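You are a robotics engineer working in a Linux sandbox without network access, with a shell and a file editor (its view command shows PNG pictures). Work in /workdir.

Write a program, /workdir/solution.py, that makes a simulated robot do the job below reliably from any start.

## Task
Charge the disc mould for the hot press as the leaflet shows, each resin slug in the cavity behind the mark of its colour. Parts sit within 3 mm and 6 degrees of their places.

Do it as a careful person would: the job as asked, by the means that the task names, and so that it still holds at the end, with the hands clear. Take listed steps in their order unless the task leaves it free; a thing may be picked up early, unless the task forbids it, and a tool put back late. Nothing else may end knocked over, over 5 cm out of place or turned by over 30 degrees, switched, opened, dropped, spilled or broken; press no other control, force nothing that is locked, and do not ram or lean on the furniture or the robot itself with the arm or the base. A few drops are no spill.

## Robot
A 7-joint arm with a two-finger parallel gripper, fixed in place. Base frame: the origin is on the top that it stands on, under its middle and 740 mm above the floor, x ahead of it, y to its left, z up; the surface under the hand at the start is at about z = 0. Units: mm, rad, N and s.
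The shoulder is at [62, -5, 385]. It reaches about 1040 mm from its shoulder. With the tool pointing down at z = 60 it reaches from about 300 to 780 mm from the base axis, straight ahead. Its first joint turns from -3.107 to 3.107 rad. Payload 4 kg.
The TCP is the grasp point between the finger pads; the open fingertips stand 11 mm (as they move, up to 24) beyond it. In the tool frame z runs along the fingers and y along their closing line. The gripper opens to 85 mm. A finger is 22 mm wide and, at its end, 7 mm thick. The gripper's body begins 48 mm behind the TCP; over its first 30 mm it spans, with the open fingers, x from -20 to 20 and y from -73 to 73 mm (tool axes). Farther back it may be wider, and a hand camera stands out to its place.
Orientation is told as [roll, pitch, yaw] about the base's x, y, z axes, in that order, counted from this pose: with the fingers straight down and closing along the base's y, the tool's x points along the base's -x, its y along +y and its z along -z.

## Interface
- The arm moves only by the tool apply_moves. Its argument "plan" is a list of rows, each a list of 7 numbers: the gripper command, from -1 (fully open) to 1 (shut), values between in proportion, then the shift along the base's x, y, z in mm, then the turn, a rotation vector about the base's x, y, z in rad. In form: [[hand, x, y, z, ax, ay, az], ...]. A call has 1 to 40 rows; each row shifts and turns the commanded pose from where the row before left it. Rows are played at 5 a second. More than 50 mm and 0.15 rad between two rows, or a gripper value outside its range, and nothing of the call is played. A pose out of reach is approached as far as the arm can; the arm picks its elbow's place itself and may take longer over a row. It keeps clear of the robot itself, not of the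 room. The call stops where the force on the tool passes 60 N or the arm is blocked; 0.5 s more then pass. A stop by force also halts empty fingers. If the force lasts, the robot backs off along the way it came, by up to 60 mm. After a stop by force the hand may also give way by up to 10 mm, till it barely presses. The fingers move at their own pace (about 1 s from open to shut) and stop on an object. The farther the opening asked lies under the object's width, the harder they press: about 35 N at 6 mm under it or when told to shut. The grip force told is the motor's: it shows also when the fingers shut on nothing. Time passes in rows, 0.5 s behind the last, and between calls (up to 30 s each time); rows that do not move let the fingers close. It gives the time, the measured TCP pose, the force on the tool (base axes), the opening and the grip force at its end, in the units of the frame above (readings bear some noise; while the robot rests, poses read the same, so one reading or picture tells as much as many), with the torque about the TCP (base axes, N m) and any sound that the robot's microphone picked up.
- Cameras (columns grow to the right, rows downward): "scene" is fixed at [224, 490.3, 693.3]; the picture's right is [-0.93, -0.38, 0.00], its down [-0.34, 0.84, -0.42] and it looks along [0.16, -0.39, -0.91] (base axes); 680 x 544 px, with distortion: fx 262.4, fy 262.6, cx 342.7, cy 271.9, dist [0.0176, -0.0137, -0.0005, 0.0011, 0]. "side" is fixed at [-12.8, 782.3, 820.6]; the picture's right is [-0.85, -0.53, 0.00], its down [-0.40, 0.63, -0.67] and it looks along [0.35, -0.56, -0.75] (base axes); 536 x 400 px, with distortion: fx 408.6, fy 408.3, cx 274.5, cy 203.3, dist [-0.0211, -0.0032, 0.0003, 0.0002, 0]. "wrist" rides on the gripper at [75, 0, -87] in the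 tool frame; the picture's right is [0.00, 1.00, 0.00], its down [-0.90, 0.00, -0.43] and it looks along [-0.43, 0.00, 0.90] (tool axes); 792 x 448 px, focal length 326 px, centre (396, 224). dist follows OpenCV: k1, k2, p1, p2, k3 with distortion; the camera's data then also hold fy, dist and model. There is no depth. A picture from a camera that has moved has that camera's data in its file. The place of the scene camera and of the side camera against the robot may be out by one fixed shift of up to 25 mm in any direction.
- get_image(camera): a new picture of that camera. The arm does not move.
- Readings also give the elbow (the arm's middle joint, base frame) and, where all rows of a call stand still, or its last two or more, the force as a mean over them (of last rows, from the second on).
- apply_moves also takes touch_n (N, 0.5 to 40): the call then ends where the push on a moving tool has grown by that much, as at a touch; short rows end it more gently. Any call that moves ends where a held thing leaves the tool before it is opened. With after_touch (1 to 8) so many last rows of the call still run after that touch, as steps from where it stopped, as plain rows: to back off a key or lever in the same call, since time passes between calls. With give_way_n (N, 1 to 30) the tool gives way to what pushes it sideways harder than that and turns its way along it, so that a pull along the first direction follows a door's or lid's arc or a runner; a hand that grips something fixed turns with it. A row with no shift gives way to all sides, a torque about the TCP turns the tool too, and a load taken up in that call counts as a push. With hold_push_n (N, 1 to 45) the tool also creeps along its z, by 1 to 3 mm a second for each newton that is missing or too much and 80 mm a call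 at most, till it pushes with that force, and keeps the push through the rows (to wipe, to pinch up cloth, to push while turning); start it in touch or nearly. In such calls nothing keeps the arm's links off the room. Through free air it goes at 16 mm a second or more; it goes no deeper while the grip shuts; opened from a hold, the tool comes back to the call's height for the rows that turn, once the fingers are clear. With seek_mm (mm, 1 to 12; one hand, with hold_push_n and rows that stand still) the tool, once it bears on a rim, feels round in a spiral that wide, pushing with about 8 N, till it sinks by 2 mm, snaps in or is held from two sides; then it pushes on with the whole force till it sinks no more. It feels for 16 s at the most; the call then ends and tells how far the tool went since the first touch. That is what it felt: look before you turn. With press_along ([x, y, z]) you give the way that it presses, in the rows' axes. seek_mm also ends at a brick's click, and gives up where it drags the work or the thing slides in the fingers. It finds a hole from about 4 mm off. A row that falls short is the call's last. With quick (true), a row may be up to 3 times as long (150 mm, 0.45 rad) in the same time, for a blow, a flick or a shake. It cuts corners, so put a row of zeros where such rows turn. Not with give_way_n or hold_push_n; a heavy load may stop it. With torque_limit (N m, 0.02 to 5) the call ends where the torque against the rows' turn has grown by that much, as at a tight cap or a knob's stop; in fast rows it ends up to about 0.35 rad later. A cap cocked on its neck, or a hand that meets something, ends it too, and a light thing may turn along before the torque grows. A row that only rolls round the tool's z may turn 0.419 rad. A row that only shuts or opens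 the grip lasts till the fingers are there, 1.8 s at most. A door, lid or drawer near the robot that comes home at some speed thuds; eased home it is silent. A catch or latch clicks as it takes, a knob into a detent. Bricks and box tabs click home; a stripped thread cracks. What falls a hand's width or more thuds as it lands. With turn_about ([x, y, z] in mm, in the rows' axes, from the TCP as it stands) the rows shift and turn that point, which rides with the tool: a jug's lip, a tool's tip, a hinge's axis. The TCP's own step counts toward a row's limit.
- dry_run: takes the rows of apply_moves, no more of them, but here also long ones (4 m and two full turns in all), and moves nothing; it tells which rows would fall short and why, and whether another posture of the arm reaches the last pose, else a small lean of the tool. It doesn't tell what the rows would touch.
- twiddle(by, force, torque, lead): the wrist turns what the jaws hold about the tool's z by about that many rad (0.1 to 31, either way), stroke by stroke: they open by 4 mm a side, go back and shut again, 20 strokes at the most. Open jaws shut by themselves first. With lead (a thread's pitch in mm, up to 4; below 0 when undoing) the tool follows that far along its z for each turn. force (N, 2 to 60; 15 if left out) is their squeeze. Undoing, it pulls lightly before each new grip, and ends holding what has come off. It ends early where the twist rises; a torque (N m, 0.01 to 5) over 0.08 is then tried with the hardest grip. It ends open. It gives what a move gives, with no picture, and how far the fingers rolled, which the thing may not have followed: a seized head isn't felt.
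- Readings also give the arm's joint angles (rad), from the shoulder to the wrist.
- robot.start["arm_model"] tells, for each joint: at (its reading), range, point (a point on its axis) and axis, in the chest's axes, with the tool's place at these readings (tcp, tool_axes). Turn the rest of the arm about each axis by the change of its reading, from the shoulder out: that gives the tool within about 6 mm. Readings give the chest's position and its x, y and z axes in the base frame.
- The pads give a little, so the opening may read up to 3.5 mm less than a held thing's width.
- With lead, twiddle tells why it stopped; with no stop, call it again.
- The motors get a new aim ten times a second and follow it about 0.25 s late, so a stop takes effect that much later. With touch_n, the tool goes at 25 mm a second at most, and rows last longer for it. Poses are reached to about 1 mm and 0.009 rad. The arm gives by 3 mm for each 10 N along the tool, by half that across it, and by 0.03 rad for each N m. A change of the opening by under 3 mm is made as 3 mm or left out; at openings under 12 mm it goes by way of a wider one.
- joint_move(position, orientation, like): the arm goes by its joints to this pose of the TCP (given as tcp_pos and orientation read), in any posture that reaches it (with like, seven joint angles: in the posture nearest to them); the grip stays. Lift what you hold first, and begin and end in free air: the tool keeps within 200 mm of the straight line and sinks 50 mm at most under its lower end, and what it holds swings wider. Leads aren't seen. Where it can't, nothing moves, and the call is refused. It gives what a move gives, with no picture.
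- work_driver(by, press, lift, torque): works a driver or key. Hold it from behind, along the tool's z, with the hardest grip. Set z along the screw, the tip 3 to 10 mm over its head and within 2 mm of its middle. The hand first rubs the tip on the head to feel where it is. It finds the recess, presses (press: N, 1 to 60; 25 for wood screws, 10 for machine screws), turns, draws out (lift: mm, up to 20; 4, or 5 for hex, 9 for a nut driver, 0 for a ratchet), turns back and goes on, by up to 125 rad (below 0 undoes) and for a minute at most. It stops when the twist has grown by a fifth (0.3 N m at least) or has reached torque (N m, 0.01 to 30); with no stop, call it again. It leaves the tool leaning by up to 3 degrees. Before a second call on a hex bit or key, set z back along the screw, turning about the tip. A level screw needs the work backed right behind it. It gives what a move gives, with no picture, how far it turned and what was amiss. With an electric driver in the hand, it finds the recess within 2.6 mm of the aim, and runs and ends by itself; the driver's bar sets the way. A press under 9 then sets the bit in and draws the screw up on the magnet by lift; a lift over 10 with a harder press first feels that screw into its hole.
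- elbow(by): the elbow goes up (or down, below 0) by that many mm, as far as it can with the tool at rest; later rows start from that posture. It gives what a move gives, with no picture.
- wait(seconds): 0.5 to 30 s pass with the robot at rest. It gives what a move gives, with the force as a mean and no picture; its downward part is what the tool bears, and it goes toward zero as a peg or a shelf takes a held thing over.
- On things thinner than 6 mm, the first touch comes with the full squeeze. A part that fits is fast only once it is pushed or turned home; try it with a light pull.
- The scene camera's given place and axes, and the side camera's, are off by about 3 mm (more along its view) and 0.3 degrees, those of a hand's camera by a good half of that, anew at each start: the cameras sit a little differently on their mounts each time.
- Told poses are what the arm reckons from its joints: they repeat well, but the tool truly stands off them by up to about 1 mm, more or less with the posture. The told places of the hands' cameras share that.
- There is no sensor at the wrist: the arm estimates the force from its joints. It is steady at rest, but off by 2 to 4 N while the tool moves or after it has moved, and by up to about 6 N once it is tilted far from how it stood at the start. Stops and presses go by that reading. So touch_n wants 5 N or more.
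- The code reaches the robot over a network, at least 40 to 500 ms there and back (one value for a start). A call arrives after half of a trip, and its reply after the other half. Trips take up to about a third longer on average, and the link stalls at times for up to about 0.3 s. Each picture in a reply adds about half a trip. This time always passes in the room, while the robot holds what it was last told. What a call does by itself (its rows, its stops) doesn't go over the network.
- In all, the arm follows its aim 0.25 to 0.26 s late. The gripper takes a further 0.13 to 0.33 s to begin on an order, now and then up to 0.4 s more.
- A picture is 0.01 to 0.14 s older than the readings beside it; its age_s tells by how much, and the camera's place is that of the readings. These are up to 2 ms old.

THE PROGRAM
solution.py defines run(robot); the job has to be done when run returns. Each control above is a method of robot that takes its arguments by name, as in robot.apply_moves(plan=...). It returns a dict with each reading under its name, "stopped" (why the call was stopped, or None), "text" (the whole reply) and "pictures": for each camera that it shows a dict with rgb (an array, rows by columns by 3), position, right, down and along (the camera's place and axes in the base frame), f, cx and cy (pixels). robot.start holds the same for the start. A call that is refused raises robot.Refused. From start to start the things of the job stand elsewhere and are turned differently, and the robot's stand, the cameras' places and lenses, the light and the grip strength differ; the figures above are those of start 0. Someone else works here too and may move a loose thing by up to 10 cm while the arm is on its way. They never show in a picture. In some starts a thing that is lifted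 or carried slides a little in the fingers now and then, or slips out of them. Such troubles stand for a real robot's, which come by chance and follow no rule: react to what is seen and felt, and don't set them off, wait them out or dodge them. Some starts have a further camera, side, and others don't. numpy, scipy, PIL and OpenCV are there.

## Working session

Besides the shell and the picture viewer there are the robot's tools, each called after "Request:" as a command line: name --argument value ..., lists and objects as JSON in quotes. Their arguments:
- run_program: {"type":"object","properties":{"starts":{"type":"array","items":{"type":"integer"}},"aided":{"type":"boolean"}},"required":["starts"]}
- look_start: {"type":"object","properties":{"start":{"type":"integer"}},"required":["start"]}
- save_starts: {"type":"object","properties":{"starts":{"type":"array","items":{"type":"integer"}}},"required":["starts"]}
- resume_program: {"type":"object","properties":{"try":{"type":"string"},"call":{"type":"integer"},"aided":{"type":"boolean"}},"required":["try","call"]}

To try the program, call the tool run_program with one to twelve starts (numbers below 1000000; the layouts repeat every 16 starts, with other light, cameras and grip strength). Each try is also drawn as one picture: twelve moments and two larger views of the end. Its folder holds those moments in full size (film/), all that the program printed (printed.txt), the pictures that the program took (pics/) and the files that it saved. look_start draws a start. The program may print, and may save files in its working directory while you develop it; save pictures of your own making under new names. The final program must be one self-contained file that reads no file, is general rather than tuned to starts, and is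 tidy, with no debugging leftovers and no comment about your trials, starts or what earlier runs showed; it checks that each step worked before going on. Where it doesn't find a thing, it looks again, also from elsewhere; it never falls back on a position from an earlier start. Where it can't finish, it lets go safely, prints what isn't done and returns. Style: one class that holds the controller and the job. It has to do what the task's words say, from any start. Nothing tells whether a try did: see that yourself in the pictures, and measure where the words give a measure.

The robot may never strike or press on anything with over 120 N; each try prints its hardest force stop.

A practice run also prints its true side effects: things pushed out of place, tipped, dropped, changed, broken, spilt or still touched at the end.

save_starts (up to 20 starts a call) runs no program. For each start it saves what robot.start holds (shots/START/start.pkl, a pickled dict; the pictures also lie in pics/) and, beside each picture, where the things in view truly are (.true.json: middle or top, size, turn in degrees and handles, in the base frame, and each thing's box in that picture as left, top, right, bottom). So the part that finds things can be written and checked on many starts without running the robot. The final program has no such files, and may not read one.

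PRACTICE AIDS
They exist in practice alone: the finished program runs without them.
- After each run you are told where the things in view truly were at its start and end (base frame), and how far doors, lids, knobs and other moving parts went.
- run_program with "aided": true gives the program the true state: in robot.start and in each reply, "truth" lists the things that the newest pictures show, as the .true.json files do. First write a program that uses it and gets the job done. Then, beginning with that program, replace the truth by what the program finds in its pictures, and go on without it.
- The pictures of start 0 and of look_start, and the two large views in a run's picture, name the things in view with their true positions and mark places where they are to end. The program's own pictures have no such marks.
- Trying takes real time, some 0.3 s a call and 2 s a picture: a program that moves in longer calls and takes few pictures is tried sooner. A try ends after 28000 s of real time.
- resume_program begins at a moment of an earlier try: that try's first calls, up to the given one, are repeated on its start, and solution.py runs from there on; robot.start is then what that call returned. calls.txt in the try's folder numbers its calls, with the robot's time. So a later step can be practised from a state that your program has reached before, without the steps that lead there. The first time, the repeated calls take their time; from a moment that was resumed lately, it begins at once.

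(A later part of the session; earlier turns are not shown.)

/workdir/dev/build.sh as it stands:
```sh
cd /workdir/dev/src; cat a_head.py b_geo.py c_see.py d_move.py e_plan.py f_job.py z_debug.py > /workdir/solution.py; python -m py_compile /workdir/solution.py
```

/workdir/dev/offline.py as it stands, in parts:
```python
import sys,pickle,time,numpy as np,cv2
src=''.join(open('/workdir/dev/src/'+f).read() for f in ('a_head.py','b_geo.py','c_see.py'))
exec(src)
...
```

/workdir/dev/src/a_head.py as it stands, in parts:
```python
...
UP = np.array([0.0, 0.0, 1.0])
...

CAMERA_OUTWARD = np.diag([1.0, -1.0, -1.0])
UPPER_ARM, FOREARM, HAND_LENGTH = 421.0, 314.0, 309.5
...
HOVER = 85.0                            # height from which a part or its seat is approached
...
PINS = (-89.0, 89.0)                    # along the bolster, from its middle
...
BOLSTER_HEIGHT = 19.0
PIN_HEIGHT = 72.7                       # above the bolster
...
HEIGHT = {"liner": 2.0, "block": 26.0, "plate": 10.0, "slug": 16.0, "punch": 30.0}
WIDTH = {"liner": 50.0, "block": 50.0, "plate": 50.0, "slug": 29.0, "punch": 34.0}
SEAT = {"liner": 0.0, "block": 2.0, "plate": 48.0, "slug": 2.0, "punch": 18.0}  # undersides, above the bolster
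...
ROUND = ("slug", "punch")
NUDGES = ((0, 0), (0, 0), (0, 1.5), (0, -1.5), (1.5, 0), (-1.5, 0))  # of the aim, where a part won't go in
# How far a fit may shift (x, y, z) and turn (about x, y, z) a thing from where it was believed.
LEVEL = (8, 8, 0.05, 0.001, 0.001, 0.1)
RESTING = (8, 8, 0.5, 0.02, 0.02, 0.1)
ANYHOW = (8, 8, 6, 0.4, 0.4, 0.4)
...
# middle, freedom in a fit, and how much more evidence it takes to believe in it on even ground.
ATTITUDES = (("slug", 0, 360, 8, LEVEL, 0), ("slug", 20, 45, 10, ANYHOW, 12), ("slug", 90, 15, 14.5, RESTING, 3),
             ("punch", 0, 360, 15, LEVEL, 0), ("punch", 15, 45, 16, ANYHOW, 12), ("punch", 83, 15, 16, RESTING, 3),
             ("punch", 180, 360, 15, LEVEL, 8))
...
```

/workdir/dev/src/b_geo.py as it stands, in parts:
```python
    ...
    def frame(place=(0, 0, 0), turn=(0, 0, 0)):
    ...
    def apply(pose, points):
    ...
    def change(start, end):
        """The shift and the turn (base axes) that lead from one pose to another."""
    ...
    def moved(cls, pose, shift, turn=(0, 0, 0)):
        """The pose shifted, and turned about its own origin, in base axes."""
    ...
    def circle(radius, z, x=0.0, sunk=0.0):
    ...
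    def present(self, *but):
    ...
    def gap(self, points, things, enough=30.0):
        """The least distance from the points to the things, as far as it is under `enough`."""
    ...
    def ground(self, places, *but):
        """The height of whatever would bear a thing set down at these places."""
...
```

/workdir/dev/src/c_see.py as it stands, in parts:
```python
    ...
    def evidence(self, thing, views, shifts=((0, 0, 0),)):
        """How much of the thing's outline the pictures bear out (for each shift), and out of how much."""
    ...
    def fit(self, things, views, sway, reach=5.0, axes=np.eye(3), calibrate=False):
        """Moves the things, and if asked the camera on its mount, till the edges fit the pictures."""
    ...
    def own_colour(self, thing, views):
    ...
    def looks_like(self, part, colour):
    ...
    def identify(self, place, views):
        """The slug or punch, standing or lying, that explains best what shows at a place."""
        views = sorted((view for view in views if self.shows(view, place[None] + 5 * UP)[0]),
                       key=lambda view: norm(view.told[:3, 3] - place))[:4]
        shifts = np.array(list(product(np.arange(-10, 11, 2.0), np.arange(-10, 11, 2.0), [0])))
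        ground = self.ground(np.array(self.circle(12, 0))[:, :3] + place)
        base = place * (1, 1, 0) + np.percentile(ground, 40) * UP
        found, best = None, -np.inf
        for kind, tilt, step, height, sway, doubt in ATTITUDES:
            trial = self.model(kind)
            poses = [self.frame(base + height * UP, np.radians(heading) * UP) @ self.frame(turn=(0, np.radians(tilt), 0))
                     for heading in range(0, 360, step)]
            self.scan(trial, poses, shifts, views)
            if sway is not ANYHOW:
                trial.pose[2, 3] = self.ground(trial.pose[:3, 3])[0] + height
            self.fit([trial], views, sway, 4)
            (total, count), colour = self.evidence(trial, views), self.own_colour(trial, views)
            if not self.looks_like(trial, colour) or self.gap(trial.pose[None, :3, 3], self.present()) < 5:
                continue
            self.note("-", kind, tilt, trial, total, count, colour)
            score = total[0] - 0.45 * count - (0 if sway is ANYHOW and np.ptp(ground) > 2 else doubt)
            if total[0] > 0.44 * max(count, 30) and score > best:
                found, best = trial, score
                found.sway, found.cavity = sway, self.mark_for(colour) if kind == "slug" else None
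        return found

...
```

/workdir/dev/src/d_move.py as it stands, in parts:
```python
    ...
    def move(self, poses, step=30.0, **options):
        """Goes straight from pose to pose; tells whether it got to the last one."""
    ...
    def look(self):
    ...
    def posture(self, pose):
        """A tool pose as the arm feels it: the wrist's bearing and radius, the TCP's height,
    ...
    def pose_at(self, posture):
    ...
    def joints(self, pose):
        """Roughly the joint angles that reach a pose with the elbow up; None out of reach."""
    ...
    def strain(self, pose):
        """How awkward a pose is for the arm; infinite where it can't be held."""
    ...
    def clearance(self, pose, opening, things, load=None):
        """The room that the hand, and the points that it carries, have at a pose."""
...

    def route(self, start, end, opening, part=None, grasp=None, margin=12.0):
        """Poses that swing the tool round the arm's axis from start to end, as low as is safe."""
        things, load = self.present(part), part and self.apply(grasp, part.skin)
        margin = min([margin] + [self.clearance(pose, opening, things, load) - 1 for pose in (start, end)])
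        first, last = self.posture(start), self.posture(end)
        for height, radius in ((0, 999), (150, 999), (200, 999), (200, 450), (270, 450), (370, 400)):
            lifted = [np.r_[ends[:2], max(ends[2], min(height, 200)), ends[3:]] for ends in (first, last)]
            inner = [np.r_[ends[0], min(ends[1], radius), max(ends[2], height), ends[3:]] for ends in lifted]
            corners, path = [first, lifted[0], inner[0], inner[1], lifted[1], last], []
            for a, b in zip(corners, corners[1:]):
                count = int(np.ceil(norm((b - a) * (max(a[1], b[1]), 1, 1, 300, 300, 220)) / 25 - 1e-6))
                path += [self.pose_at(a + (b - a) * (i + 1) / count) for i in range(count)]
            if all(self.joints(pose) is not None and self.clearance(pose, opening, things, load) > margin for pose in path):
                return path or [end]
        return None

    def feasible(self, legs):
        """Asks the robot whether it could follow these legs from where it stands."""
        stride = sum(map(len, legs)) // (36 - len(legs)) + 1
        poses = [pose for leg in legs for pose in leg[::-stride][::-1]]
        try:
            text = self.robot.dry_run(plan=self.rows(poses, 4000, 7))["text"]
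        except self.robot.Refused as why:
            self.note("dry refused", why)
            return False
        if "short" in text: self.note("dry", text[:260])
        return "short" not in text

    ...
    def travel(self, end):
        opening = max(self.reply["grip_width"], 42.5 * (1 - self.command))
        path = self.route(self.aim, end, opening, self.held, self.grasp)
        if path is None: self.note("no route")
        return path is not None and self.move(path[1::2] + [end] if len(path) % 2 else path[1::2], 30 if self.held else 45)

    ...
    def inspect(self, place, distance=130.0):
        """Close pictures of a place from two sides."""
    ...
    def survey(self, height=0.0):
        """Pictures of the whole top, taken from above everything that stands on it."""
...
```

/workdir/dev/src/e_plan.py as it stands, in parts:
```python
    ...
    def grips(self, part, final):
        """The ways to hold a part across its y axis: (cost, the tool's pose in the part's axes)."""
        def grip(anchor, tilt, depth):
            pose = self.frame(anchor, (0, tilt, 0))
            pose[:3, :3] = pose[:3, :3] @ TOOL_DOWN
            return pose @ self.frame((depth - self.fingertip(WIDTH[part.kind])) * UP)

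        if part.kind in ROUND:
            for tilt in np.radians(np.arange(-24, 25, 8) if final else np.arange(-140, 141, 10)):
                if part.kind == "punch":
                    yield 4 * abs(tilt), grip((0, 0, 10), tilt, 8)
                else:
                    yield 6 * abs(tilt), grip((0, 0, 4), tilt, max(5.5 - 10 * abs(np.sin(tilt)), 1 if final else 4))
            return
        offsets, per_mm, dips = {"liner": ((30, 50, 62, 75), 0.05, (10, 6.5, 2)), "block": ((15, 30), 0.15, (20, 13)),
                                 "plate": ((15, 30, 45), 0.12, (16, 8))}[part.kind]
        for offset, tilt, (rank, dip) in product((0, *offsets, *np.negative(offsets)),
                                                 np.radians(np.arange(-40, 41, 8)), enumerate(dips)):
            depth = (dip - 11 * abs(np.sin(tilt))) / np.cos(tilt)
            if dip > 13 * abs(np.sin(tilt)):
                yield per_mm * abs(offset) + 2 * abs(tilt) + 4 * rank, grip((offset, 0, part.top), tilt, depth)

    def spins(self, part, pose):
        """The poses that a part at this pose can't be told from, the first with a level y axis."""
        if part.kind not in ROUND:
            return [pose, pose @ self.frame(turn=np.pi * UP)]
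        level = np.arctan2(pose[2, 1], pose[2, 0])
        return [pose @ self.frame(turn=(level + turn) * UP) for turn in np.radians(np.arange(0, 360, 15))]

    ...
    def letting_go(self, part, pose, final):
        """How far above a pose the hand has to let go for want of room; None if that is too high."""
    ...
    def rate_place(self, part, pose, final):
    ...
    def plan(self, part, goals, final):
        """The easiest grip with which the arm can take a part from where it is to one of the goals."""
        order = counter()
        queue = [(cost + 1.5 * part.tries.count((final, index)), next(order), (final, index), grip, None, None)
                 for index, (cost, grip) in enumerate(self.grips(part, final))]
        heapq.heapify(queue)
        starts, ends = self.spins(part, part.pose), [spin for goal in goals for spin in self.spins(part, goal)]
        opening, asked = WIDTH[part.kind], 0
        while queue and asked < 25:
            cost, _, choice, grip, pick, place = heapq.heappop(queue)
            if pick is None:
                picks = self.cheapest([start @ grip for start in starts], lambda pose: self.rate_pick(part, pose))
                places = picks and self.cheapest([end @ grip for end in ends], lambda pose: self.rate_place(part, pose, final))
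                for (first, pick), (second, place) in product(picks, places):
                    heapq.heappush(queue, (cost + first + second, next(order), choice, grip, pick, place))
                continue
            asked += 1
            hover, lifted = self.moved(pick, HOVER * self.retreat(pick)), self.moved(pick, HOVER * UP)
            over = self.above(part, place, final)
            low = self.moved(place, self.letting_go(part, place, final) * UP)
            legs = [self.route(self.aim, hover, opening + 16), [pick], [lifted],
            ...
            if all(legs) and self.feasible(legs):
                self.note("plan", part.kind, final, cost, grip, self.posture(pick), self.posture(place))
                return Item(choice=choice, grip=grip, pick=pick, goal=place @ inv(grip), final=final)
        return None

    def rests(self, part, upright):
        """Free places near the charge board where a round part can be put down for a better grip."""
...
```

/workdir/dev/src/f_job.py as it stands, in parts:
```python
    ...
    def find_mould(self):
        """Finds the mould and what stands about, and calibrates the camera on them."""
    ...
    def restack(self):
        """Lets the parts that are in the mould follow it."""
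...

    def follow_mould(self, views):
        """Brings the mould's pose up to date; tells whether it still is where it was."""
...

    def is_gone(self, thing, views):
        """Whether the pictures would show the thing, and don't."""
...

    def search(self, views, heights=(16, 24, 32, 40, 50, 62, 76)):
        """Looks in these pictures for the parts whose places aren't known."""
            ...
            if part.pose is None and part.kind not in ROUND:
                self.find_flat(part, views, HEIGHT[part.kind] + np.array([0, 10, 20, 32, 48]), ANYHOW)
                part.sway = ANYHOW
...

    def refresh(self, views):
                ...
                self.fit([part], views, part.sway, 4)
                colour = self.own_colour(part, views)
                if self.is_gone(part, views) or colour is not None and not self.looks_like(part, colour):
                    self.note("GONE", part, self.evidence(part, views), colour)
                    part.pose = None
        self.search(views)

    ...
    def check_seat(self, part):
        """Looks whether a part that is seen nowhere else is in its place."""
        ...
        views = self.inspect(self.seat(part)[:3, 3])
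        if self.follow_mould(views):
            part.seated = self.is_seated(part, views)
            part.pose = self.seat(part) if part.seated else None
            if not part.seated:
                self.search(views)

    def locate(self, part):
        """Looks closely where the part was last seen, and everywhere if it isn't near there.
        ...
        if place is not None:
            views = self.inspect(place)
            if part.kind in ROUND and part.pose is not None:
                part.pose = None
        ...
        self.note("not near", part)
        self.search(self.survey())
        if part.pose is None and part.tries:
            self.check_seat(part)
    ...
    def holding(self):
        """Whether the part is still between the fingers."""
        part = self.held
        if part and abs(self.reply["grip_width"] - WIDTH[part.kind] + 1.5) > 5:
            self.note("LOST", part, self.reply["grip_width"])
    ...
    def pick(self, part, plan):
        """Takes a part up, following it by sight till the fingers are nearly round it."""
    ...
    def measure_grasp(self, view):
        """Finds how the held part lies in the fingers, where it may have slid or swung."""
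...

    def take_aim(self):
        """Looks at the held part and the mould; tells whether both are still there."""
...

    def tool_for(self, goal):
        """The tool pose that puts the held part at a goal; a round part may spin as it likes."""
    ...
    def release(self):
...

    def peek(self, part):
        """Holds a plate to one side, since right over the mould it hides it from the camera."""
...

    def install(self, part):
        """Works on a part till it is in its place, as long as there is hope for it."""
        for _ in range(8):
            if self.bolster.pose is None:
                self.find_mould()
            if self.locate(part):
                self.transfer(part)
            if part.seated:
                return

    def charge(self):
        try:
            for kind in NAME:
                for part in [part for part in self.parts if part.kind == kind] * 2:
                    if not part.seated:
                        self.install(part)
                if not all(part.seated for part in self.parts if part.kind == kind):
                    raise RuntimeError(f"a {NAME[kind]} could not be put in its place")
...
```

```bash
cd /workdir; python - <<'EOF'
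def rd(f): return open('/workdir/dev/src/'+f).read()
def wr(f,s): open('/workdir/dev/src/'+f,'w').write(s)
def sub(f, a, b):
    s=rd(f); assert s.count(a)==1,(f,a,s.count(a)); wr(f,s.replace(a,b))
def between(f,a,b,new):
    s=rd(f); i=s.index(a); j=s.index(b,i) if b else len(s); wr(f,s[:i]+new+s[j:])

sub('a_head.py','("slug", 20, 45, 10, ANYHOW, 12)','("slug", 20, 45, 10, ANYHOW, 30)')
sub('a_head.py','("punch", 15, 45, 16, ANYHOW, 12)','("punch", 15, 45, 16, ANYHOW, 30)')
sub('a_head.py','LEVEL = (8, 8, 0.05, 0.001, 0.001, 0.1)','LEVEL = (8, 8, 0.01, 1e-4, 1e-4, 0.1)')
sub('c_see.py','''        ground = self.ground(np.array(self.circle(12, 0))[:, :3] + place)
        base = place * (1, 1, 0) + np.percentile(ground, 40) * UP
''','''        ground = self.ground(np.array(self.circle(22, 0))[:, :3] + place)
        base = place * (1, 1, 0) + np.percentile(ground, 40) * UP
''')
sub('c_see.py','''            if not self.looks_like(trial, colour) or self.gap(trial.pose[None, :3, 3], self.present()) < 5:
                continue
''','''            middle = trial.pose[None, :3, 3]
            if (not self.looks_like(trial, colour) or self.gap(middle, self.present()) < 5
                    or self.ground(middle)[0] > self.ground(middle, self.leaflet)[0]):
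                continue
''')
between('d_move.py','    def route(','    def feasible(','''    def route(self, start, end, opening, part=None, grasp=None):
        """Poses that swing the tool round the arm's axis from start to end, as low as is safe."""
        def safe(pose):
            away = [norm(self.change(stop, pose) * (1, 1, 0, 100, 100, 100)) for stop in (start, end)]
            rising = away[0] < 1 and pose[2, 3] > start[2, 3]
            return self.joints(pose) is not None and (
                rising or self.clearance(pose, opening, things, load) > min(12, 0.5 + min(away) / 4))

        things, load = self.present(part), part and self.apply(grasp, part.skin)
        first, last = self.posture(start), self.posture(end)
        for height, radius in ((0, 999), (150, 999), (200, 999), (200, 450), (270, 450), (370, 400)):
            lifted = [np.r_[ends[:2], max(ends[2], min(height, 200)), ends[3:]] for ends in (first, last)]
            inner = [np.r_[ends[0], min(ends[1], radius), max(ends[2], height), ends[3:]] for ends in lifted]
            corners, path = [first, lifted[0], inner[0], inner[1], lifted[1], last], []
            for a, b in zip(corners, corners[1:]):
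                count = 2 * int(np.ceil(norm((b - a) * (max(a[1], b[1]), 1, 1, 300, 300, 220)) / 40 - 1e-6))
                path += [self.pose_at(a + (b - a) * (i + 1) / count) for i in range(count)]
            if all(map(safe, path)):
                return path[1::2] or [end]
        return None

''')
sub('d_move.py','self.move(path[1::2] + [end] if len(path) % 2 else path[1::2], 30 if self.held else 45)','self.move(path, 25 if self.held else 45)')
sub('e_plan.py','''            for tilt in np.radians(np.arange(-24, 25, 8) if final else np.arange(-140, 141, 10)):
                if part.kind == "punch":
                    yield 4 * abs(tilt), grip((0, 0, 10), tilt, 8)
                else:
                    yield 6 * abs(tilt), grip((0, 0, 4), tilt, max(5.5 - 10 * abs(np.sin(tilt)), 1 if final else 4))
''','''            for tilt in np.radians(np.arange(-24, 25, 8) if final else np.arange(-170, 181, 10)):
                cost = 4 * abs(tilt) if final else 0.5 * abs(tilt)
                if part.kind == "punch":
                    yield cost, grip((0, 0, 10), tilt, 8) if abs(tilt) < 1.8 else grip((0, 0, -7), tilt, 5)
                elif abs(tilt) < 1.6:
                    yield 1.5 * cost, grip((0, 0, 4), tilt, max(5.5 - 10 * abs(np.sin(tilt)), 1 if final else 5))
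''')
between('e_plan.py','    def rests(',None,'''    def rests(self, part, tilt):
        """Poses at free places near the charge board in which a round part can be put down, at a tilt."""
        board = self.bolster if self.tray.pose is None else self.tray
        others = [thing for thing in self.present(part) if thing is not self.tray]
        ring, spots = np.array(self.circle(30, 0))[::6, :3], []
        for spot in self.apply(board.pose, list(product(range(-160, 161, 40), range(-240, 241, 40), [0]))):
            heights = self.ground(np.vstack([ring + spot, spot]), part)
            spot[2] = heights.max()
            if 390 < norm((spot - self.shoulder)[:2]) < 540 and np.ptp(heights) < 1 and spot[2] < 12:
                room = self.gap(spot[None] + 12 * UP, others, 130)
                if room > 50:
                    spots.append((0.1 * norm(spot - board.pose[:3, 3]) - room, len(spots), spot))
        lean = self.frame(turn=(0, np.radians(tilt), 0))
        height = -self.apply(lean, part.corners)[:, 2].min()
        headings = np.arange(8) * np.pi / 4 if tilt % 180 else [0]
        return [self.frame(spot + height * UP, heading * UP) @ lean
                for _, _, spot in sorted(spots)[:8:2] for heading in headings]

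    def choose(self, part):
        """A plan that takes a part to its place or, failing that, to where a better grip on it can be had."""
        plan = self.plan(part, [self.seat(part)], True)
        for tilt in (0, 20, 90, 110, 180) if part.kind in ROUND else ():
            plan = plan or self.plan(part, self.rests(part, tilt), False)
        return plan

''')
sub('e_plan.py','''        level = np.arctan2(pose[2, 1], pose[2, 0])
''','''        if part.kind == "slug" and pose[2, 2] < 0:
            pose = pose @ self.frame(turn=(np.pi, 0, 0))
        level = np.arctan2(pose[2, 1], pose[2, 0])
''')
sub('e_plan.py','Item(choice=choice, grip=grip, pick=pick, goal=place @ inv(grip), final=final)','Item(choice=choice, pick=pick, place=place, goal=place @ inv(grip), final=final)')

between('f_job.py','    def follow_mould(','    def is_gone(','''    def follow_mould(self, part, views):
        """Brings the mould's pose up to date from what guides this part; tells whether it is still there."""
        guide = self.block if part.kind in ROUND else self.bolster
        before = guide.pose
        self.fit([guide], views, LEVEL, 4)
        self.note("mould", self.change(before, guide.pose), self.evidence(guide, views), guide)
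        self.bolster.pose = None if self.is_gone(guide, views) else guide.pose @ inv(before) @ self.bolster.pose
        self.restack()
        return self.bolster.pose is not None

''')
sub('f_job.py','''                colour = self.own_colour(part, views)
                if self.is_gone(part, views) or colour is not None and not self.looks_like(part, colour):
                    self.note("GONE", part, self.evidence(part, views), colour)
''','''                if self.is_gone(part, views):
                    self.note("GONE", part, self.evidence(part, views))
''')
sub('f_job.py','if self.follow_mould(views):','if self.follow_mould(part, views):')
sub('f_job.py','[0, 10, 20, 32, 48]','[0, 10, 20, 32, 48, 68, 90]')
sub('f_job.py','''        if part and abs(self.reply["grip_width"] - WIDTH[part.kind] + 1.5) > 5:''',
 '''        if part and not -8 < self.reply["grip_width"] - WIDTH[part.kind] < 4:''')
between('f_job.py','    def take_aim(','    def tool_for(','''    def take_aim(self, with_mould):
        """Looks at the held part and, if asked, at the mould; tells whether they are still there."""
        view = self.look() if self.holding() else None
        if not self.holding():
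            return False
        self.measure_grasp(view)
        return not with_mould or self.follow_mould(self.held, [view])

''')
between('f_job.py','    def peek(','    def install(','''    def seating(self, part):
        """The tool's pose with the held part in its place, spun as little as the room allows, or None."""
        seat = self.seat(part)
        turns = np.radians(np.arange(-45, 46, 15) if part.kind in ROUND else [0])
        poses = [seat @ self.frame(turn=turn * UP) @ inv(seat) @ self.tool_for(seat) for turn in turns]
        costs = [4 * abs(turn) + self.strain(pose) + self.rate_place(part, pose, True)[0] for turn, pose in zip(turns, poses)]
        return poses[np.argmin(costs)] if min(costs) < np.inf else None

    def peeks(self, pose):
        """Poses beside this one from which the camera sees past a held plate to the nearer pin."""
        eye = self.apply(pose, CAMERA_PLACE)
        sight = eye + pose[:3, 2] * (2 * BOLSTER_HEIGHT - eye[2]) / pose[2, 2]
        along, across = self.bolster.pose[:3, :2].T
        shift = PINS[1] * np.sign(along @ pose[:3, 0]) - along @ (sight - self.bolster.pose[:3, 3])
        return [aside for share in (1, 0.5, 0)
                for aside in sorted((self.moved(pose, share * shift * along + side * across) for side in (-70, 70)), key=self.strain)
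                if self.strain(aside) < np.inf]

    def line_up(self, part, seated, height):
        """Brings the held part to a height right over its place by sight; gives the pose that seats it, or None."""
        above = self.above(part, seated, True)
        for pose in [above] if part.kind in ROUND else self.peeks(above) + [above]:
            if self.travel(pose) or not self.holding():
                break
        if not self.take_aim(part.kind in ROUND or pose is not above):
            return None
        for _ in range(4):
            seated = self.seating(part)
            if seated is None:
                self.note("no room")
                return None
            error = self.change(self.tool, self.moved(seated, height * UP))
            self.note("align", error, self.reply["ft_force"])
            if norm(error[:2]) < 0.8 and abs(error[2]) < 1.5 and norm(error[3:]) < 0.015:
                return seated
            if not (self.travel(self.moved(seated, height * UP)) and self.take_aim(part.kind in ROUND)):
                return None
        return self.seating(part)

    def slide(self, level, **options):
        """Takes the TCP straight up or down to a level, giving way to whatever guides the held part."""
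        self.move([self.moved(self.aim, (level - self.aim[2, 3]) * UP)], 3, give_way_n=4, **options)
        self.aim = self.tool

    def insert(self, part, seated):
        """Lowers the held part onto the pins or into its cavity by feel, and lets go. Tells whether it did."""
        mouth = (SEAT["block"] + HEIGHT["block"] if part.kind in ROUND else PIN_HEIGHT) - SEAT[part.kind]
        for attempt, nudge in enumerate(NUDGES):
            seated = self.line_up(part, seated, mouth + 9)
            if seated is None:
                return False
            height, level = self.letting_go(part, seated, True), seated[2, 3]
            # The liner is too thin to stay level in the fingers if it rubs; once on the pins it slides home by itself.
            enough = mouth - 15 if part.kind == "liner" else height + 3
            self.move([self.moved(seated, self.bolster.pose[:3, :2] @ nudge + (mouth + 4) * UP)])
            for push in (10, 14, 18):
                before = self.tool[2, 3]
                self.slide(level + (height or -3), touch_n=push)
                if not self.holding():
                    return False
                self.note("lowered", height, self.change(seated, self.tool), self.reply["ft_force"], self.reply["torque"])
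                if self.tool[2, 3] < level + enough:
                    self.release()
                    return True
                if self.tool[2, 3] > before - 2:
                    break
            self.slide(level + mouth + 9)
            if not self.holding():
                return False
        return False

    def set_down(self, pose):
        """Takes the tool towards a pose, from above and by feel, and lets go when the held part stands."""
        lowest = self.apply(pose @ self.grasp, self.held.skin)[:, 2].min()
        self.travel(self.moved(pose, (HOVER - min(lowest - 10, 0)) * UP))
        if self.holding():
            self.move([self.moved(self.aim, (pose[2, 3] - 3 - self.aim[2, 3]) * UP)], 4, touch_n=7)
        if self.holding():
            self.note("set down", self.held, self.change(pose, self.tool))
            self.release()

    # ------------------------------------------------------------------ the job

    def transfer(self, part, plan):
        """Carries a plan out; a part that won't go to its goal is put back."""
        part.tries.append(plan.choice)
        if not self.pick(part, plan):
            return
        self.taken_at = self.moved(self.aim, -HOVER * UP)
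        if plan.final:
            if self.insert(part, plan.place):
                self.check_seat(part)
        elif self.travel(self.above(part, plan.place, False)) and self.take_aim(False):
            self.set_down(self.tool_for(plan.goal))
        if self.holding():
            self.note("PUT BACK", part)
            self.set_down(self.taken_at)

''')
between('f_job.py','    def install(','    def charge(','''    def install(self, part):
        """Works on a part till it is in its place, as long as there is hope for it."""
        rounds = setbacks = 0
        while not part.seated and rounds < 16 and setbacks < 3:
            if self.bolster.pose is None:
                self.find_mould()
            seen = self.locate(part, setbacks)
            plan = self.choose(part) if seen else None
            if plan:
                self.transfer(part, plan)
            elif seen: self.note("no plan", part)
            rounds, setbacks = rounds + 1, 0 if plan else setbacks + (seen or part.pose is None)

''')
sub('f_job.py','''    def locate(self, part):''','''    def locate(self, part, setbacks):''')
sub('f_job.py','''            views = self.inspect(place)
            if part.kind''','''            views = self.inspect(place, 130 + 25 * setbacks)
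            if part.kind''')
sub('f_job.py','''        self.search(self.survey())
''','''        self.search(self.survey(40 * setbacks))
''')
sub('f_job.py','''                    if not part.seated:
                        self.install(part)
''','''                    self.install(part)
''')
sub('a_head.py','''CAMERA_OUTWARD =''','''CAMERA_PLACE = (75, 0, -87)              # in the tool's axes
CAMERA_OUTWARD =''')
EOF
sh dev/build.sh && echo ok
cat > dev/ev.sh <<'EOF'
# usage: ev.sh RUN : events
for d in /workdir/runs/$1_start*; do echo "== $(basename $d)"; grep -v " - " $d/log.txt | grep -E "${2:-LOST [a-z]|GONE|poor|PUT|no [a-z]|not near|plan .* False|missed|refused|Trace|Error|File}" | sed 's/stopped in row/row/' | cut -c1-${3:-130} | head -${4:-14}; done
EOF
```

```text
ok
```

Request:
run_program --starts '[32,33,34,35,36,37]'

```text
start 32: the program ran to its end; ended at 200 s after 136 calls; force stops 0; side effects: none; picture: runs/012_start32/film.png
truly, at the start (base frame, mm): mould bolster middle [330.0, 200.0, 46.0], turned -90.0 degrees; brass liner plate middle [220.0, -98.0, 21.0], turned -76.0 degrees; cavity block middle [304.0, -76.0, 33.0], turned -76.0 degrees; pressure plate middle [388.0, -54.0, 25.0], turned -76.0 degrees; yellow resin slug middle [309.0, 447.0, 16.0], turned -90.0 degrees; mould punch middle [394.0, 639.0, 16.0], turned -27.0 degrees; black resin slug middle [309.0, 579.0, 16.0], turned -90.0 degrees; mould punch middle [381.0, 513.0, 23.0], turned -90.0 degrees; green resin slug middle [309.0, 381.0, 16.0], turned -90.0 degrees; mould punch middle [381.0, 447.0, 23.0], turned -90.0 degrees; blue resin slug middle [322.0, 528.0, 16.0], turned 129.0 degrees; mould punch middle [381.0, 381.0, 23.0], turned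 -90.0 degrees; disc mould leaflet middle [563.0, 186.0, 133.0], turned -90.0 degrees; charge board middle [345.0, 480.0, 4.0], turned -90.0 degrees
truly, at the end (base frame, mm): mould bolster middle [330.0, 200.0, 46.0], turned -90.0 degrees; brass liner plate middle [330.0, 200.0, 20.0], turned 90.0 degrees; cavity block middle [304.0, -76.0, 33.0], turned -76.0 degrees; pressure plate middle [388.0, -54.0, 25.0], turned -76.0 degrees; yellow resin slug middle [309.0, 447.0, 16.0], turned -90.0 degrees; mould punch middle [394.0, 639.0, 16.0], turned -27.0 degrees; black resin slug middle [309.0, 579.0, 16.0], turned -90.0 degrees; mould punch middle [381.0, 513.0, 23.0], turned -90.0 degrees; green resin slug middle [309.0, 381.0, 16.0], turned -90.0 degrees; mould punch middle [381.0, 447.0, 23.0], turned -90.0 degrees; blue resin slug middle [322.0, 528.0, 16.0], turned 129.0 degrees; mould punch middle [381.0, 381.0, 23.0], turned -90.0 degrees; disc mould leaflet middle [563.0, 186.0, 133.0], turned -90.0 degrees; plate board middle [304.0, -76.0, 10.0], turned -76.0 degrees; charge board middle [345.0, 480.0, 4.0], turned -90.0 degrees
Stopped: a brass liner could not be put in its place. Not in place: brass liner, cavity block, slug, slug, slug, slug, punch, punch, punch, punch, pressure plate
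clock 199.9 calls 136 cpu 39

start 33: the program ran to its end; ended at 157 s after 103 calls; force stops 0; side effects: none; picture: runs/012_start33/film.png
truly, at the start (base frame, mm): mould bolster middle [280.0, 200.0, 46.0], turned -90.0 degrees; brass liner plate middle [185.0, -68.0, 21.0], turned -98.0 degrees; cavity block middle [271.0, -80.0, 33.0], turned -98.0 degrees; pressure plate middle [357.0, -92.0, 25.0], turned -98.0 degrees; yellow resin slug middle [259.0, 447.0, 16.0], turned -90.0 degrees; mould punch middle [359.0, 629.0, 16.0], turned -4.0 degrees; black resin slug middle [267.0, 609.0, 16.0], turned -112.0 degrees; mould punch middle [331.0, 513.0, 23.0], turned -90.0 degrees; green resin slug middle [259.0, 381.0, 16.0], turned -90.0 degrees; mould punch middle [331.0, 447.0, 23.0], turned -90.0 degrees; blue resin slug middle [259.0, 513.0, 16.0], turned -90.0 degrees; mould punch middle [480.0, 501.0, 15.0], turned 23.0 degrees; charge board middle [295.0, 480.0, 4.0], turned -90.0 degrees
truly, at the end (base frame, mm): mould bolster middle [280.0, 200.0, 46.0], turned -90.0 degrees; brass liner plate middle [185.0, -68.0, 21.0], turned -98.0 degrees; cavity block middle [271.0, -80.0, 33.0], turned -98.0 degrees; pressure plate middle [357.0, -92.0, 25.0], turned -98.0 degrees; yellow resin slug middle [259.0, 447.0, 16.0], turned -90.0 degrees; mould punch middle [359.0, 629.0, 16.0], turned -4.0 degrees; black resin slug middle [267.0, 609.0, 16.0], turned -112.0 degrees; mould punch middle [331.0, 513.0, 23.0], turned -90.0 degrees; green resin slug middle [259.0, 381.0, 16.0], turned -90.0 degrees; mould punch middle [331.0, 447.0, 23.0], turned -90.0 degrees; blue resin slug middle [259.0, 513.0, 16.0], turned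 -90.0 degrees; mould punch middle [480.0, 501.0, 15.0], turned 23.0 degrees; plate board middle [271.0, -80.0, 10.0], turned -98.0 degrees; disc mould leaflet middle [530.0, 231.0, 133.0], turned -91.0 degrees
Stopped: a brass liner could not be put in its place. Not in place: brass liner, cavity block, slug, slug, slug, slug, punch, punch, punch, punch, pressure plate
clock 156.9 calls 103 cpu 30

start 34: the program ran to its end; ended at 678 s after 522 calls; force stops 0; side effects: none; picture: runs/012_start34/film.png
truly, at the start (base frame, mm): mould bolster middle [330.0, 200.0, 46.0], turned -90.0 degrees; brass liner plate middle [208.0, -93.0, 21.0], turned -84.0 degrees; cavity block middle [295.0, -84.0, 33.0], turned -84.0 degrees; pressure plate middle [381.0, -75.0, 25.0], turned -84.0 degrees; yellow resin slug middle [309.0, 447.0, 16.0], turned -90.0 degrees; mould punch middle [370.0, 624.0, 19.0], turned -84.0 degrees; black resin slug middle [309.0, 579.0, 16.0], turned -90.0 degrees; mould punch middle [381.0, 513.0, 23.0], turned -90.0 degrees; green resin slug middle [309.0, 381.0, 16.0], turned -90.0 degrees; mould punch middle [381.0, 447.0, 23.0], turned -90.0 degrees; blue resin slug middle [296.0, 511.0, 16.0], turned -76.0 degrees; mould punch middle [504.0, 675.0, 15.0], turned 67.0 degrees; charge board middle [345.0, 480.0, 4.0], turned -90.0 degrees
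truly, at the end (base frame, mm): mould bolster middle [346.0, 206.0, 46.0], turned -99.0 degrees; brass liner plate middle [346.0, 206.0, 20.0], turned 81.0 degrees; cavity block middle [346.0, 206.0, 34.0], turned 81.0 degrees; pressure plate middle [417.0, 225.0, 16.0], turned 81.0 degrees; yellow resin slug middle [356.0, 265.0, 29.0], turned -57.0 degrees; mould punch middle [343.0, 186.0, 52.0], turned 25.0 degrees; black resin slug middle [350.0, 225.0, 29.0], turned -107.0 degrees; mould punch middle [349.0, 226.0, 52.0], turned -87.0 degrees; green resin slug middle [343.0, 186.0, 29.0], turned -117.0 degrees; mould punch middle [356.0, 265.0, 52.0], turned -81.0 degrees; blue resin slug middle [337.0, 147.0, 29.0], turned -68.0 degrees; mould punch middle [336.0, 146.0, 52.0], turned 86.0 degrees; disc mould leaflet middle [556.0, 176.0, 133.0], turned -93.0 degrees; charge board middle [345.0, 480.0, 4.0], turned -90.0 degrees; plate board middle [295.0, -84.0, 10.0], turned -84.0 degrees
Stopped: a pressure plate could not be put in its place. Not in place: pressure plate
clock 677.5 calls 522 cpu 67

start 35: the program ran to its end; ended at 636 s after 429 calls; force stops 0; side effects: none; picture: runs/012_start35/film.png
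truly, at the start (base frame, mm): mould bolster middle [330.0, 250.0, 46.0], turned -90.0 degrees; brass liner plate middle [228.0, -2.0, 21.0], turned -90.0 degrees; cavity block middle [315.0, -2.0, 33.0], turned -90.0 degrees; pressure plate middle [402.0, -2.0, 25.0], turned -90.0 degrees; yellow resin slug middle [309.0, 497.0, 16.0], turned -90.0 degrees; mould punch middle [410.0, 626.0, 23.0], turned 44.0 degrees; black resin slug middle [309.0, 629.0, 16.0], turned -90.0 degrees; mould punch middle [381.0, 563.0, 23.0], turned -90.0 degrees; green resin slug middle [309.0, 431.0, 16.0], turned -90.0 degrees; mould punch middle [381.0, 497.0, 23.0], turned -90.0 degrees; blue resin slug middle [324.0, 581.0, 16.0], turned 60.0 degrees; mould punch middle [234.0, 672.0, 15.0], turned -50.0 degrees; charge board middle [345.0, 530.0, 4.0], turned -90.0 degrees
truly, at the end (base frame, mm): mould bolster middle [330.0, 250.0, 46.0], turned -90.0 degrees; cavity block middle [330.0, 250.0, 34.0], turned -90.0 degrees; pressure plate middle [330.0, 250.0, 72.0], turned 90.0 degrees; yellow resin slug middle [330.0, 310.0, 29.0], turned -73.0 degrees; mould punch middle [330.0, 230.0, 52.0], turned 106.0 degrees; black resin slug middle [330.0, 270.0, 29.0], turned -116.0 degrees; mould punch middle [330.0, 270.0, 52.0], turned -70.0 degrees; green resin slug middle [330.0, 230.0, 29.0], turned -110.0 degrees; mould punch middle [330.0, 310.0, 52.0], turned -68.0 degrees; blue resin slug middle [330.0, 191.0, 29.0], turned 89.0 degrees; mould punch middle [330.0, 191.0, 52.0], turned -40.0 degrees; disc mould leaflet middle [570.0, 280.0, 133.0], turned -87.0 degrees; plate board middle [315.0, -2.0, 10.0], turned -90.0 degrees; charge board middle [345.0, 530.0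, 4.0], turned -90.0 degrees
The mould is charged.
clock 635.7 calls 429 cpu 46

start 36: the program ran to its end; ended at 1765 s after 912 calls; force stops 0; side effects: none; picture: runs/012_start36/film.png
truly, at the start (base frame, mm): mould bolster middle [330.0, 150.0, 46.0], turned -90.0 degrees; brass liner plate middle [215.0, -122.0, 21.0], turned -93.0 degrees; cavity block middle [302.0, -126.0, 33.0], turned -93.0 degrees; pressure plate middle [389.0, -130.0, 25.0], turned -93.0 degrees; yellow resin slug middle [309.0, 397.0, 16.0], turned -90.0 degrees; mould punch middle [311.0, 573.0, 19.0], turned -155.0 degrees; black resin slug middle [316.0, 514.0, 16.0], turned 25.0 degrees; mould punch middle [381.0, 463.0, 23.0], turned -90.0 degrees; green resin slug middle [309.0, 331.0, 16.0], turned -90.0 degrees; mould punch middle [381.0, 397.0, 23.0], turned -90.0 degrees; blue resin slug middle [309.0, 463.0, 16.0], turned -90.0 degrees; mould punch middle [550.0, 570.0, 15.0], turned -73.0 degrees; charge board middle [345.0, 430.0, 4.0], turned -90.0 degrees
truly, at the end (base frame, mm): mould bolster middle [330.0, 150.0, 46.0], turned -90.0 degrees; brass liner plate middle [330.0, 150.0, 20.0], turned 90.0 degrees; cavity block middle [330.0, 150.0, 34.0], turned 90.0 degrees; pressure plate middle [389.0, -130.0, 25.0], turned -93.0 degrees; yellow resin slug middle [330.0, 211.0, 29.0], turned -66.0 degrees; mould punch middle [332.0, 88.0, 57.0], turned -167.0 degrees; black resin slug middle [330.0, 171.0, 29.0], turned 4.0 degrees; mould punch middle [330.0, 170.0, 52.0], turned -72.0 degrees; green resin slug middle [330.0, 131.0, 29.0], turned -125.0 degrees; mould punch middle [330.0, 210.0, 52.0], turned -53.0 degrees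; blue resin slug middle [330.0, 91.0, 29.0], turned -58.0 degrees; mould punch middle [330.0, 131.0, 52.0], turned -32.0 degrees; charge board middle [345.0, 430.0, 4.0], turned -90.0 degrees
Stopped: a punch could not be put in its place. Not in place: punch, pressure plate
clock 1764.8 calls 912 cpu 213

start 37: the program ran to its end; ended at 2390 s after 1203 calls; force stops 0; side effects: none; picture: runs/012_start37/film.png
truly, at the start (base frame, mm): mould bolster middle [330.0, 150.0, 46.0], turned -90.0 degrees; brass liner plate middle [231.0, -101.0, 21.0], turned -100.0 degrees; cavity block middle [317.0, -115.0, 33.0], turned -100.0 degrees; pressure plate middle [403.0, -130.0, 25.0], turned -100.0 degrees; yellow resin slug middle [309.0, 397.0, 16.0], turned -90.0 degrees; mould punch middle [426.0, 576.0, 16.0], turned -49.0 degrees; black resin slug middle [318.0, 559.0, 16.0], turned 145.0 degrees; mould punch middle [381.0, 463.0, 23.0], turned -90.0 degrees; green resin slug middle [309.0, 331.0, 16.0], turned -90.0 degrees; mould punch middle [381.0, 397.0, 23.0], turned -90.0 degrees; blue resin slug middle [305.0, 446.0, 16.0], turned -19.0 degrees; mould punch middle [553.0, 447.0, 15.0], turned -12.0 degrees; disc mould leaflet middle [575.0, 139.0, 133.0], turned -90.0 degrees; charge board middle [345.0, 430.0, 4.0], turned -90.0 degrees
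truly, at the end (base frame, mm): mould bolster middle [330.0, 150.0, 46.0], turned -90.0 degrees; brass liner plate middle [330.0, 150.0, 20.0], turned 90.0 degrees; cavity block middle [331.0, 150.0, 34.0], turned 90.0 degrees; pressure plate middle [403.0, -130.0, 25.0], turned -100.0 degrees; yellow resin slug middle [331.0, 211.0, 29.0], turned -77.0 degrees; mould punch middle [345.0, 388.0, 24.0], turned -50.0 degrees; black resin slug middle [330.0, 171.0, 29.0], turned 151.0 degrees; mould punch middle [330.0, 170.0, 52.0], turned -72.0 degrees; green resin slug middle [330.0, 130.0, 29.0], turned -118.0 degrees; mould punch middle [331.0, 211.0, 52.0], turned -71.0 degrees; blue resin slug middle [331.0, 91.0, 29.0], turned 14.0 degrees; mould punch middle [331.0, 131.0, 52.0], turned 20.0 degrees; plate board middle [317.0, -115.0, 10.0], turned -100.0 degrees; disc mould leaflet middle [575.0, 139.0, 133.0], turned -90.0 degrees
Stopped: a punch could not be put in its place. Not in place: punch, pressure plate
clock 2389.5 calls 1203 cpu 367
```

```bash
cd /workdir; cat > dev/w.sh <<'EOF'
# usage: w.sh RUN_START t0 t1 [width]
grep -v " - " /workdir/runs/$1/log.txt | awk -v a=$2 -v b=$3 '$1>=a && $1<=b' | sed 's/stopped in row/row/; s/the force on the tool changed by as much as was asked; the commanded pose now lies on the row.s line, as far along as the tool got/TOUCH/; s/; the commanded pose is now the measured one//' | cut -c1-${4:-150}
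EOF
sh dev/w.sh 012_start32 74 150 | head -22; echo; sh dev/w.sh 012_start33 50 100 | head -6; echo; sh dev/w.sh 012_start34 590 680 | grep -v "searched \[" | head -30
```

```text
  76.8 #34 located liner@[219.6 -97.1 21.6] y104.6 t0.3
  76.8 #35 plan liner True 7.96 T[-6.12 0.000 14.7] tilt -24 [-0.87 295.7 36.4 0.19 0.38 -0.45] [0.89 428.4 34.7 -0.26 0.33 0.68]
  83.8 #39 approach liner@[219.1 -96.2 21.3] y104.5 t0.3 0.96
  86.3 #42 approach liner@[219.4 -97.1 21.1] y104.5 t0.5 0.94
  91.7 #45 gripped 49.9 32.3 [-0.25 -0.34 -0.40 0.001 -0.001 -0.004] [-3.90 1.10 -1.10]
 105.3 #50 in hand liner@[258.4 242.2 110.7] y-89.7 t0.8 [2.05 0.21 3.34 0.004 -0.017 -0.004] 0.69
 105.3 #50 mould [-0.18 1.54 0.000 -0.000 0.000 -0.002] [[43.4] 55] bolster@[329.1 202.8 19.0] y-90.0 t0.0
 105.3 #50 align [70.5 -38.1 -8.96 0.013 -0.007 -0.008] [0.20 2.70 -3.10]
 108.4 #53 in hand liner@[328.7 204.3 100.4] y-90.5 t1.2 [0.12 0.19 1.43 0.002 0.019 0.005] 0.81
 108.4 #53 align [0.26 0.41 1.18 -0.021 0.003 0.005] [-1.00 2.60 -2.30]
 110.5 #56 in hand liner@[328.5 204.8 102.0] y-90.0 t0.4 [0.53 -0.46 -0.35 -0.006 0.002 0.003] 0.87
 110.5 #56 align [0.55 -0.39 -0.34 -0.004 0.005 -0.003] [0.000 3.20 -3.00]
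 112.8 #58 stopped row 4: TOUCH [329.4 210.6 112.7] [0.000 4.20 -0.50]
 112.8 #58 lowered 4.37 [0.050 0.49 73.2 -0.003 -0.001 0.002] [0.000 4.20 -0.50] [-0.55 -0.090 0.050]
 114.0 #59 stopped row 4: TOUCH [329.4 210.4 112.5] [0.20 3.90 -3.00]
 114.0 #59 lowered 4.37 [0.050 0.29 73.0 -0.003 -0.001 0.002] [0.20 3.90 -3.00] [-0.63 -0.14 0.11]
 118.2 #63 in hand liner@[258.7 248.1 115.1] y-89.9 t0.2 [-0.21 0.19 -0.62 0.003 0.003 -0.003] 0.90
 118.2 #63 mould [0.43 1.29 0.000 -0.000 0.000 0.002] [[38.5] 56] bolster@[329.4 205.6 19.0] y-90.0 t0.0
 118.2 #63 align [71.0 -41.2 -13.4 -0.000 -0.003 0.001] [0.90 2.70 -3.30]
 121.2 #66 in hand liner@[329.9 205.9 101.4] y-90.0 t0.3 [-0.90 -0.087 0.49 -0.000 0.004 0.002] 0.83
 121.2 #66 align [-0.19 1.08 0.24 -0.004 -0.002 0.002] [-0.60 3.40 -1.20]
 123.5 #69 in hand liner@[329.6 208.4 101.6] y-90.0 t0.2 [0.93 0.11 -0.76 0.001 -0.001 -0.000] 0.87

  74.5 #34 located liner@[183.9 -68.1 21.2] y82.1 t0.2
  74.5 #35 plan liner True 14.1 T[-86.1 0.000 14.2] tilt -40 [0.92 268.7 35.7 -0.34 0.60 0.52] [1.15 533.4 34.2 -0.29 0.64 0.42]
  83.0 #39 approach liner@[184.6 -67.6 20.6] y82.1 t0.2 0.94
  85.4 #42 approach liner@[184.5 -67.2 20.9] y82.1 t0.4 0.92
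  90.0 #45 gripped 50.0 41.2 [1.00 -0.27 0.014 -0.002 -0.002 0.002] [0.80 -0.10 2.30]
  96.7 #49 poor in hand 0.35

 595.4 #452 located plate@[381.1 -74.8 24.5] y96.2 t0.4
 595.4 #453 plan plate True 1.55 T[0.000 0.000 10.1] tilt -0 [-0.22 328.2 34.6 -0.005 -0.004 -1.24] [0.64 335.3 82.1 -0.000 0.000 0.94]
 602.0 #457 approach plate@[381.1 -74.7 24.1] y96.0 t0.2 0.96
 604.5 #460 approach plate@[381.2 -74.3 24.9] y96.2 t0.8 0.97
 609.5 #463 gripped 49.9 23.6 [-0.25 0.006 -0.18 0.003 0.002 -0.005] [0.60 -0.80 -0.30]
 619.3 #467 in hand plate@[260.1 212.2 116.1] y-90.0 t0.6 [-0.52 1.63 2.02 -0.005 -0.017 0.002] 0.79
 619.3 #467 mould [-0.66 0.18 -0.000 -0.000 0.000 -0.006] [[58.3] 60] bolster@[329.1 199.1 19.0] y-90.1 t0.0
 619.3 #467 align [68.3 -13.0 -10.4 0.011 -0.002 -0.009] [0.20 0.50 -1.60]
 621.8 #470 in hand plate@[328.9 198.7 107.6] y-90.1 t0.7 [-0.57 0.34 -1.69 -0.001 -0.013 -0.006] 0.87
 621.8 #470 align [-0.43 0.51 -1.92 0.012 0.002 -0.007] [0.70 1.20 -2.70]
 623.8 #473 in hand plate@[329.0 200.1 107.8] y-90.2 t1.3 [0.29 0.50 -2.12 -0.005 -0.017 -0.007] 0.84
 623.8 #473 align [-0.51 -0.94 -2.13 0.022 0.003 -0.005] [0.70 -0.70 -1.50]
 625.8 #476 in hand plate@[328.7 199.0 107.7] y-90.2 t1.2 [-0.40 0.30 -1.30 -0.001 -0.012 0.001] 0.88
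 625.8 #476 align [-0.20 0.24 -1.99 0.020 0.004 -0.004] [-0.10 0.50 -0.10]
 627.9 #479 in hand plate@[329.0 199.3 107.7] y-90.1 t1.1 [0.46 0.28 -1.65 -0.001 -0.017 -0.002] 0.87
 630.0 #481 stopped row 3: TOUCH [326.5 199.0 110.0] [0.80 -1.00 -1.70]
 630.0 #481 lowered 0.000 [0.81 -0.69 32.8 0.000 -0.009 -0.005] [0.80 -1.00 -1.70] [-0.090 0.080 -0.16]
 632.5 #483 stopped row 4: the held thing left the tool [396.5 206.9 125.2] [0.30 1.60 2.00]
 632.5 #483 LOST plate@[399.2 206.6 119.9] y-90.3 t0.2 41.1
 642.5 #491 searched plate@[415.2 224.5 12.1] y80.9 t17.6
 642.5 #491 located plate@[415.2 224.5 12.1] y80.9 t17.6
 642.5 #491 no plan plate@[415.2 224.5 12.1] y80.9 t17.6
 654.5 #497 located plate@[415.2 224.1 12.8] y80.9 t17.8
 654.5 #497 no plan plate@[415.2 224.1 12.8] y80.9 t17.8
 659.6 #503 located plate@[414.9 224.1 11.3] y80.9 t16.1
 659.6 #503 no plan plate@[414.9 224.1 11.3] y80.9 t16.1
 665.0 #509 located plate@[415.6 224.2 13.9] y80.9 t24.9
 665.0 #509 no plan plate@[415.6 224.2 13.9] y80.9 t24.9
 670.3 #515 located plate@[415.7 224.0 14.8] y80.9 t27.3
 670.3 #515 no plan plate@[415.7 224.0 14.8] y80.9 t27.3
```

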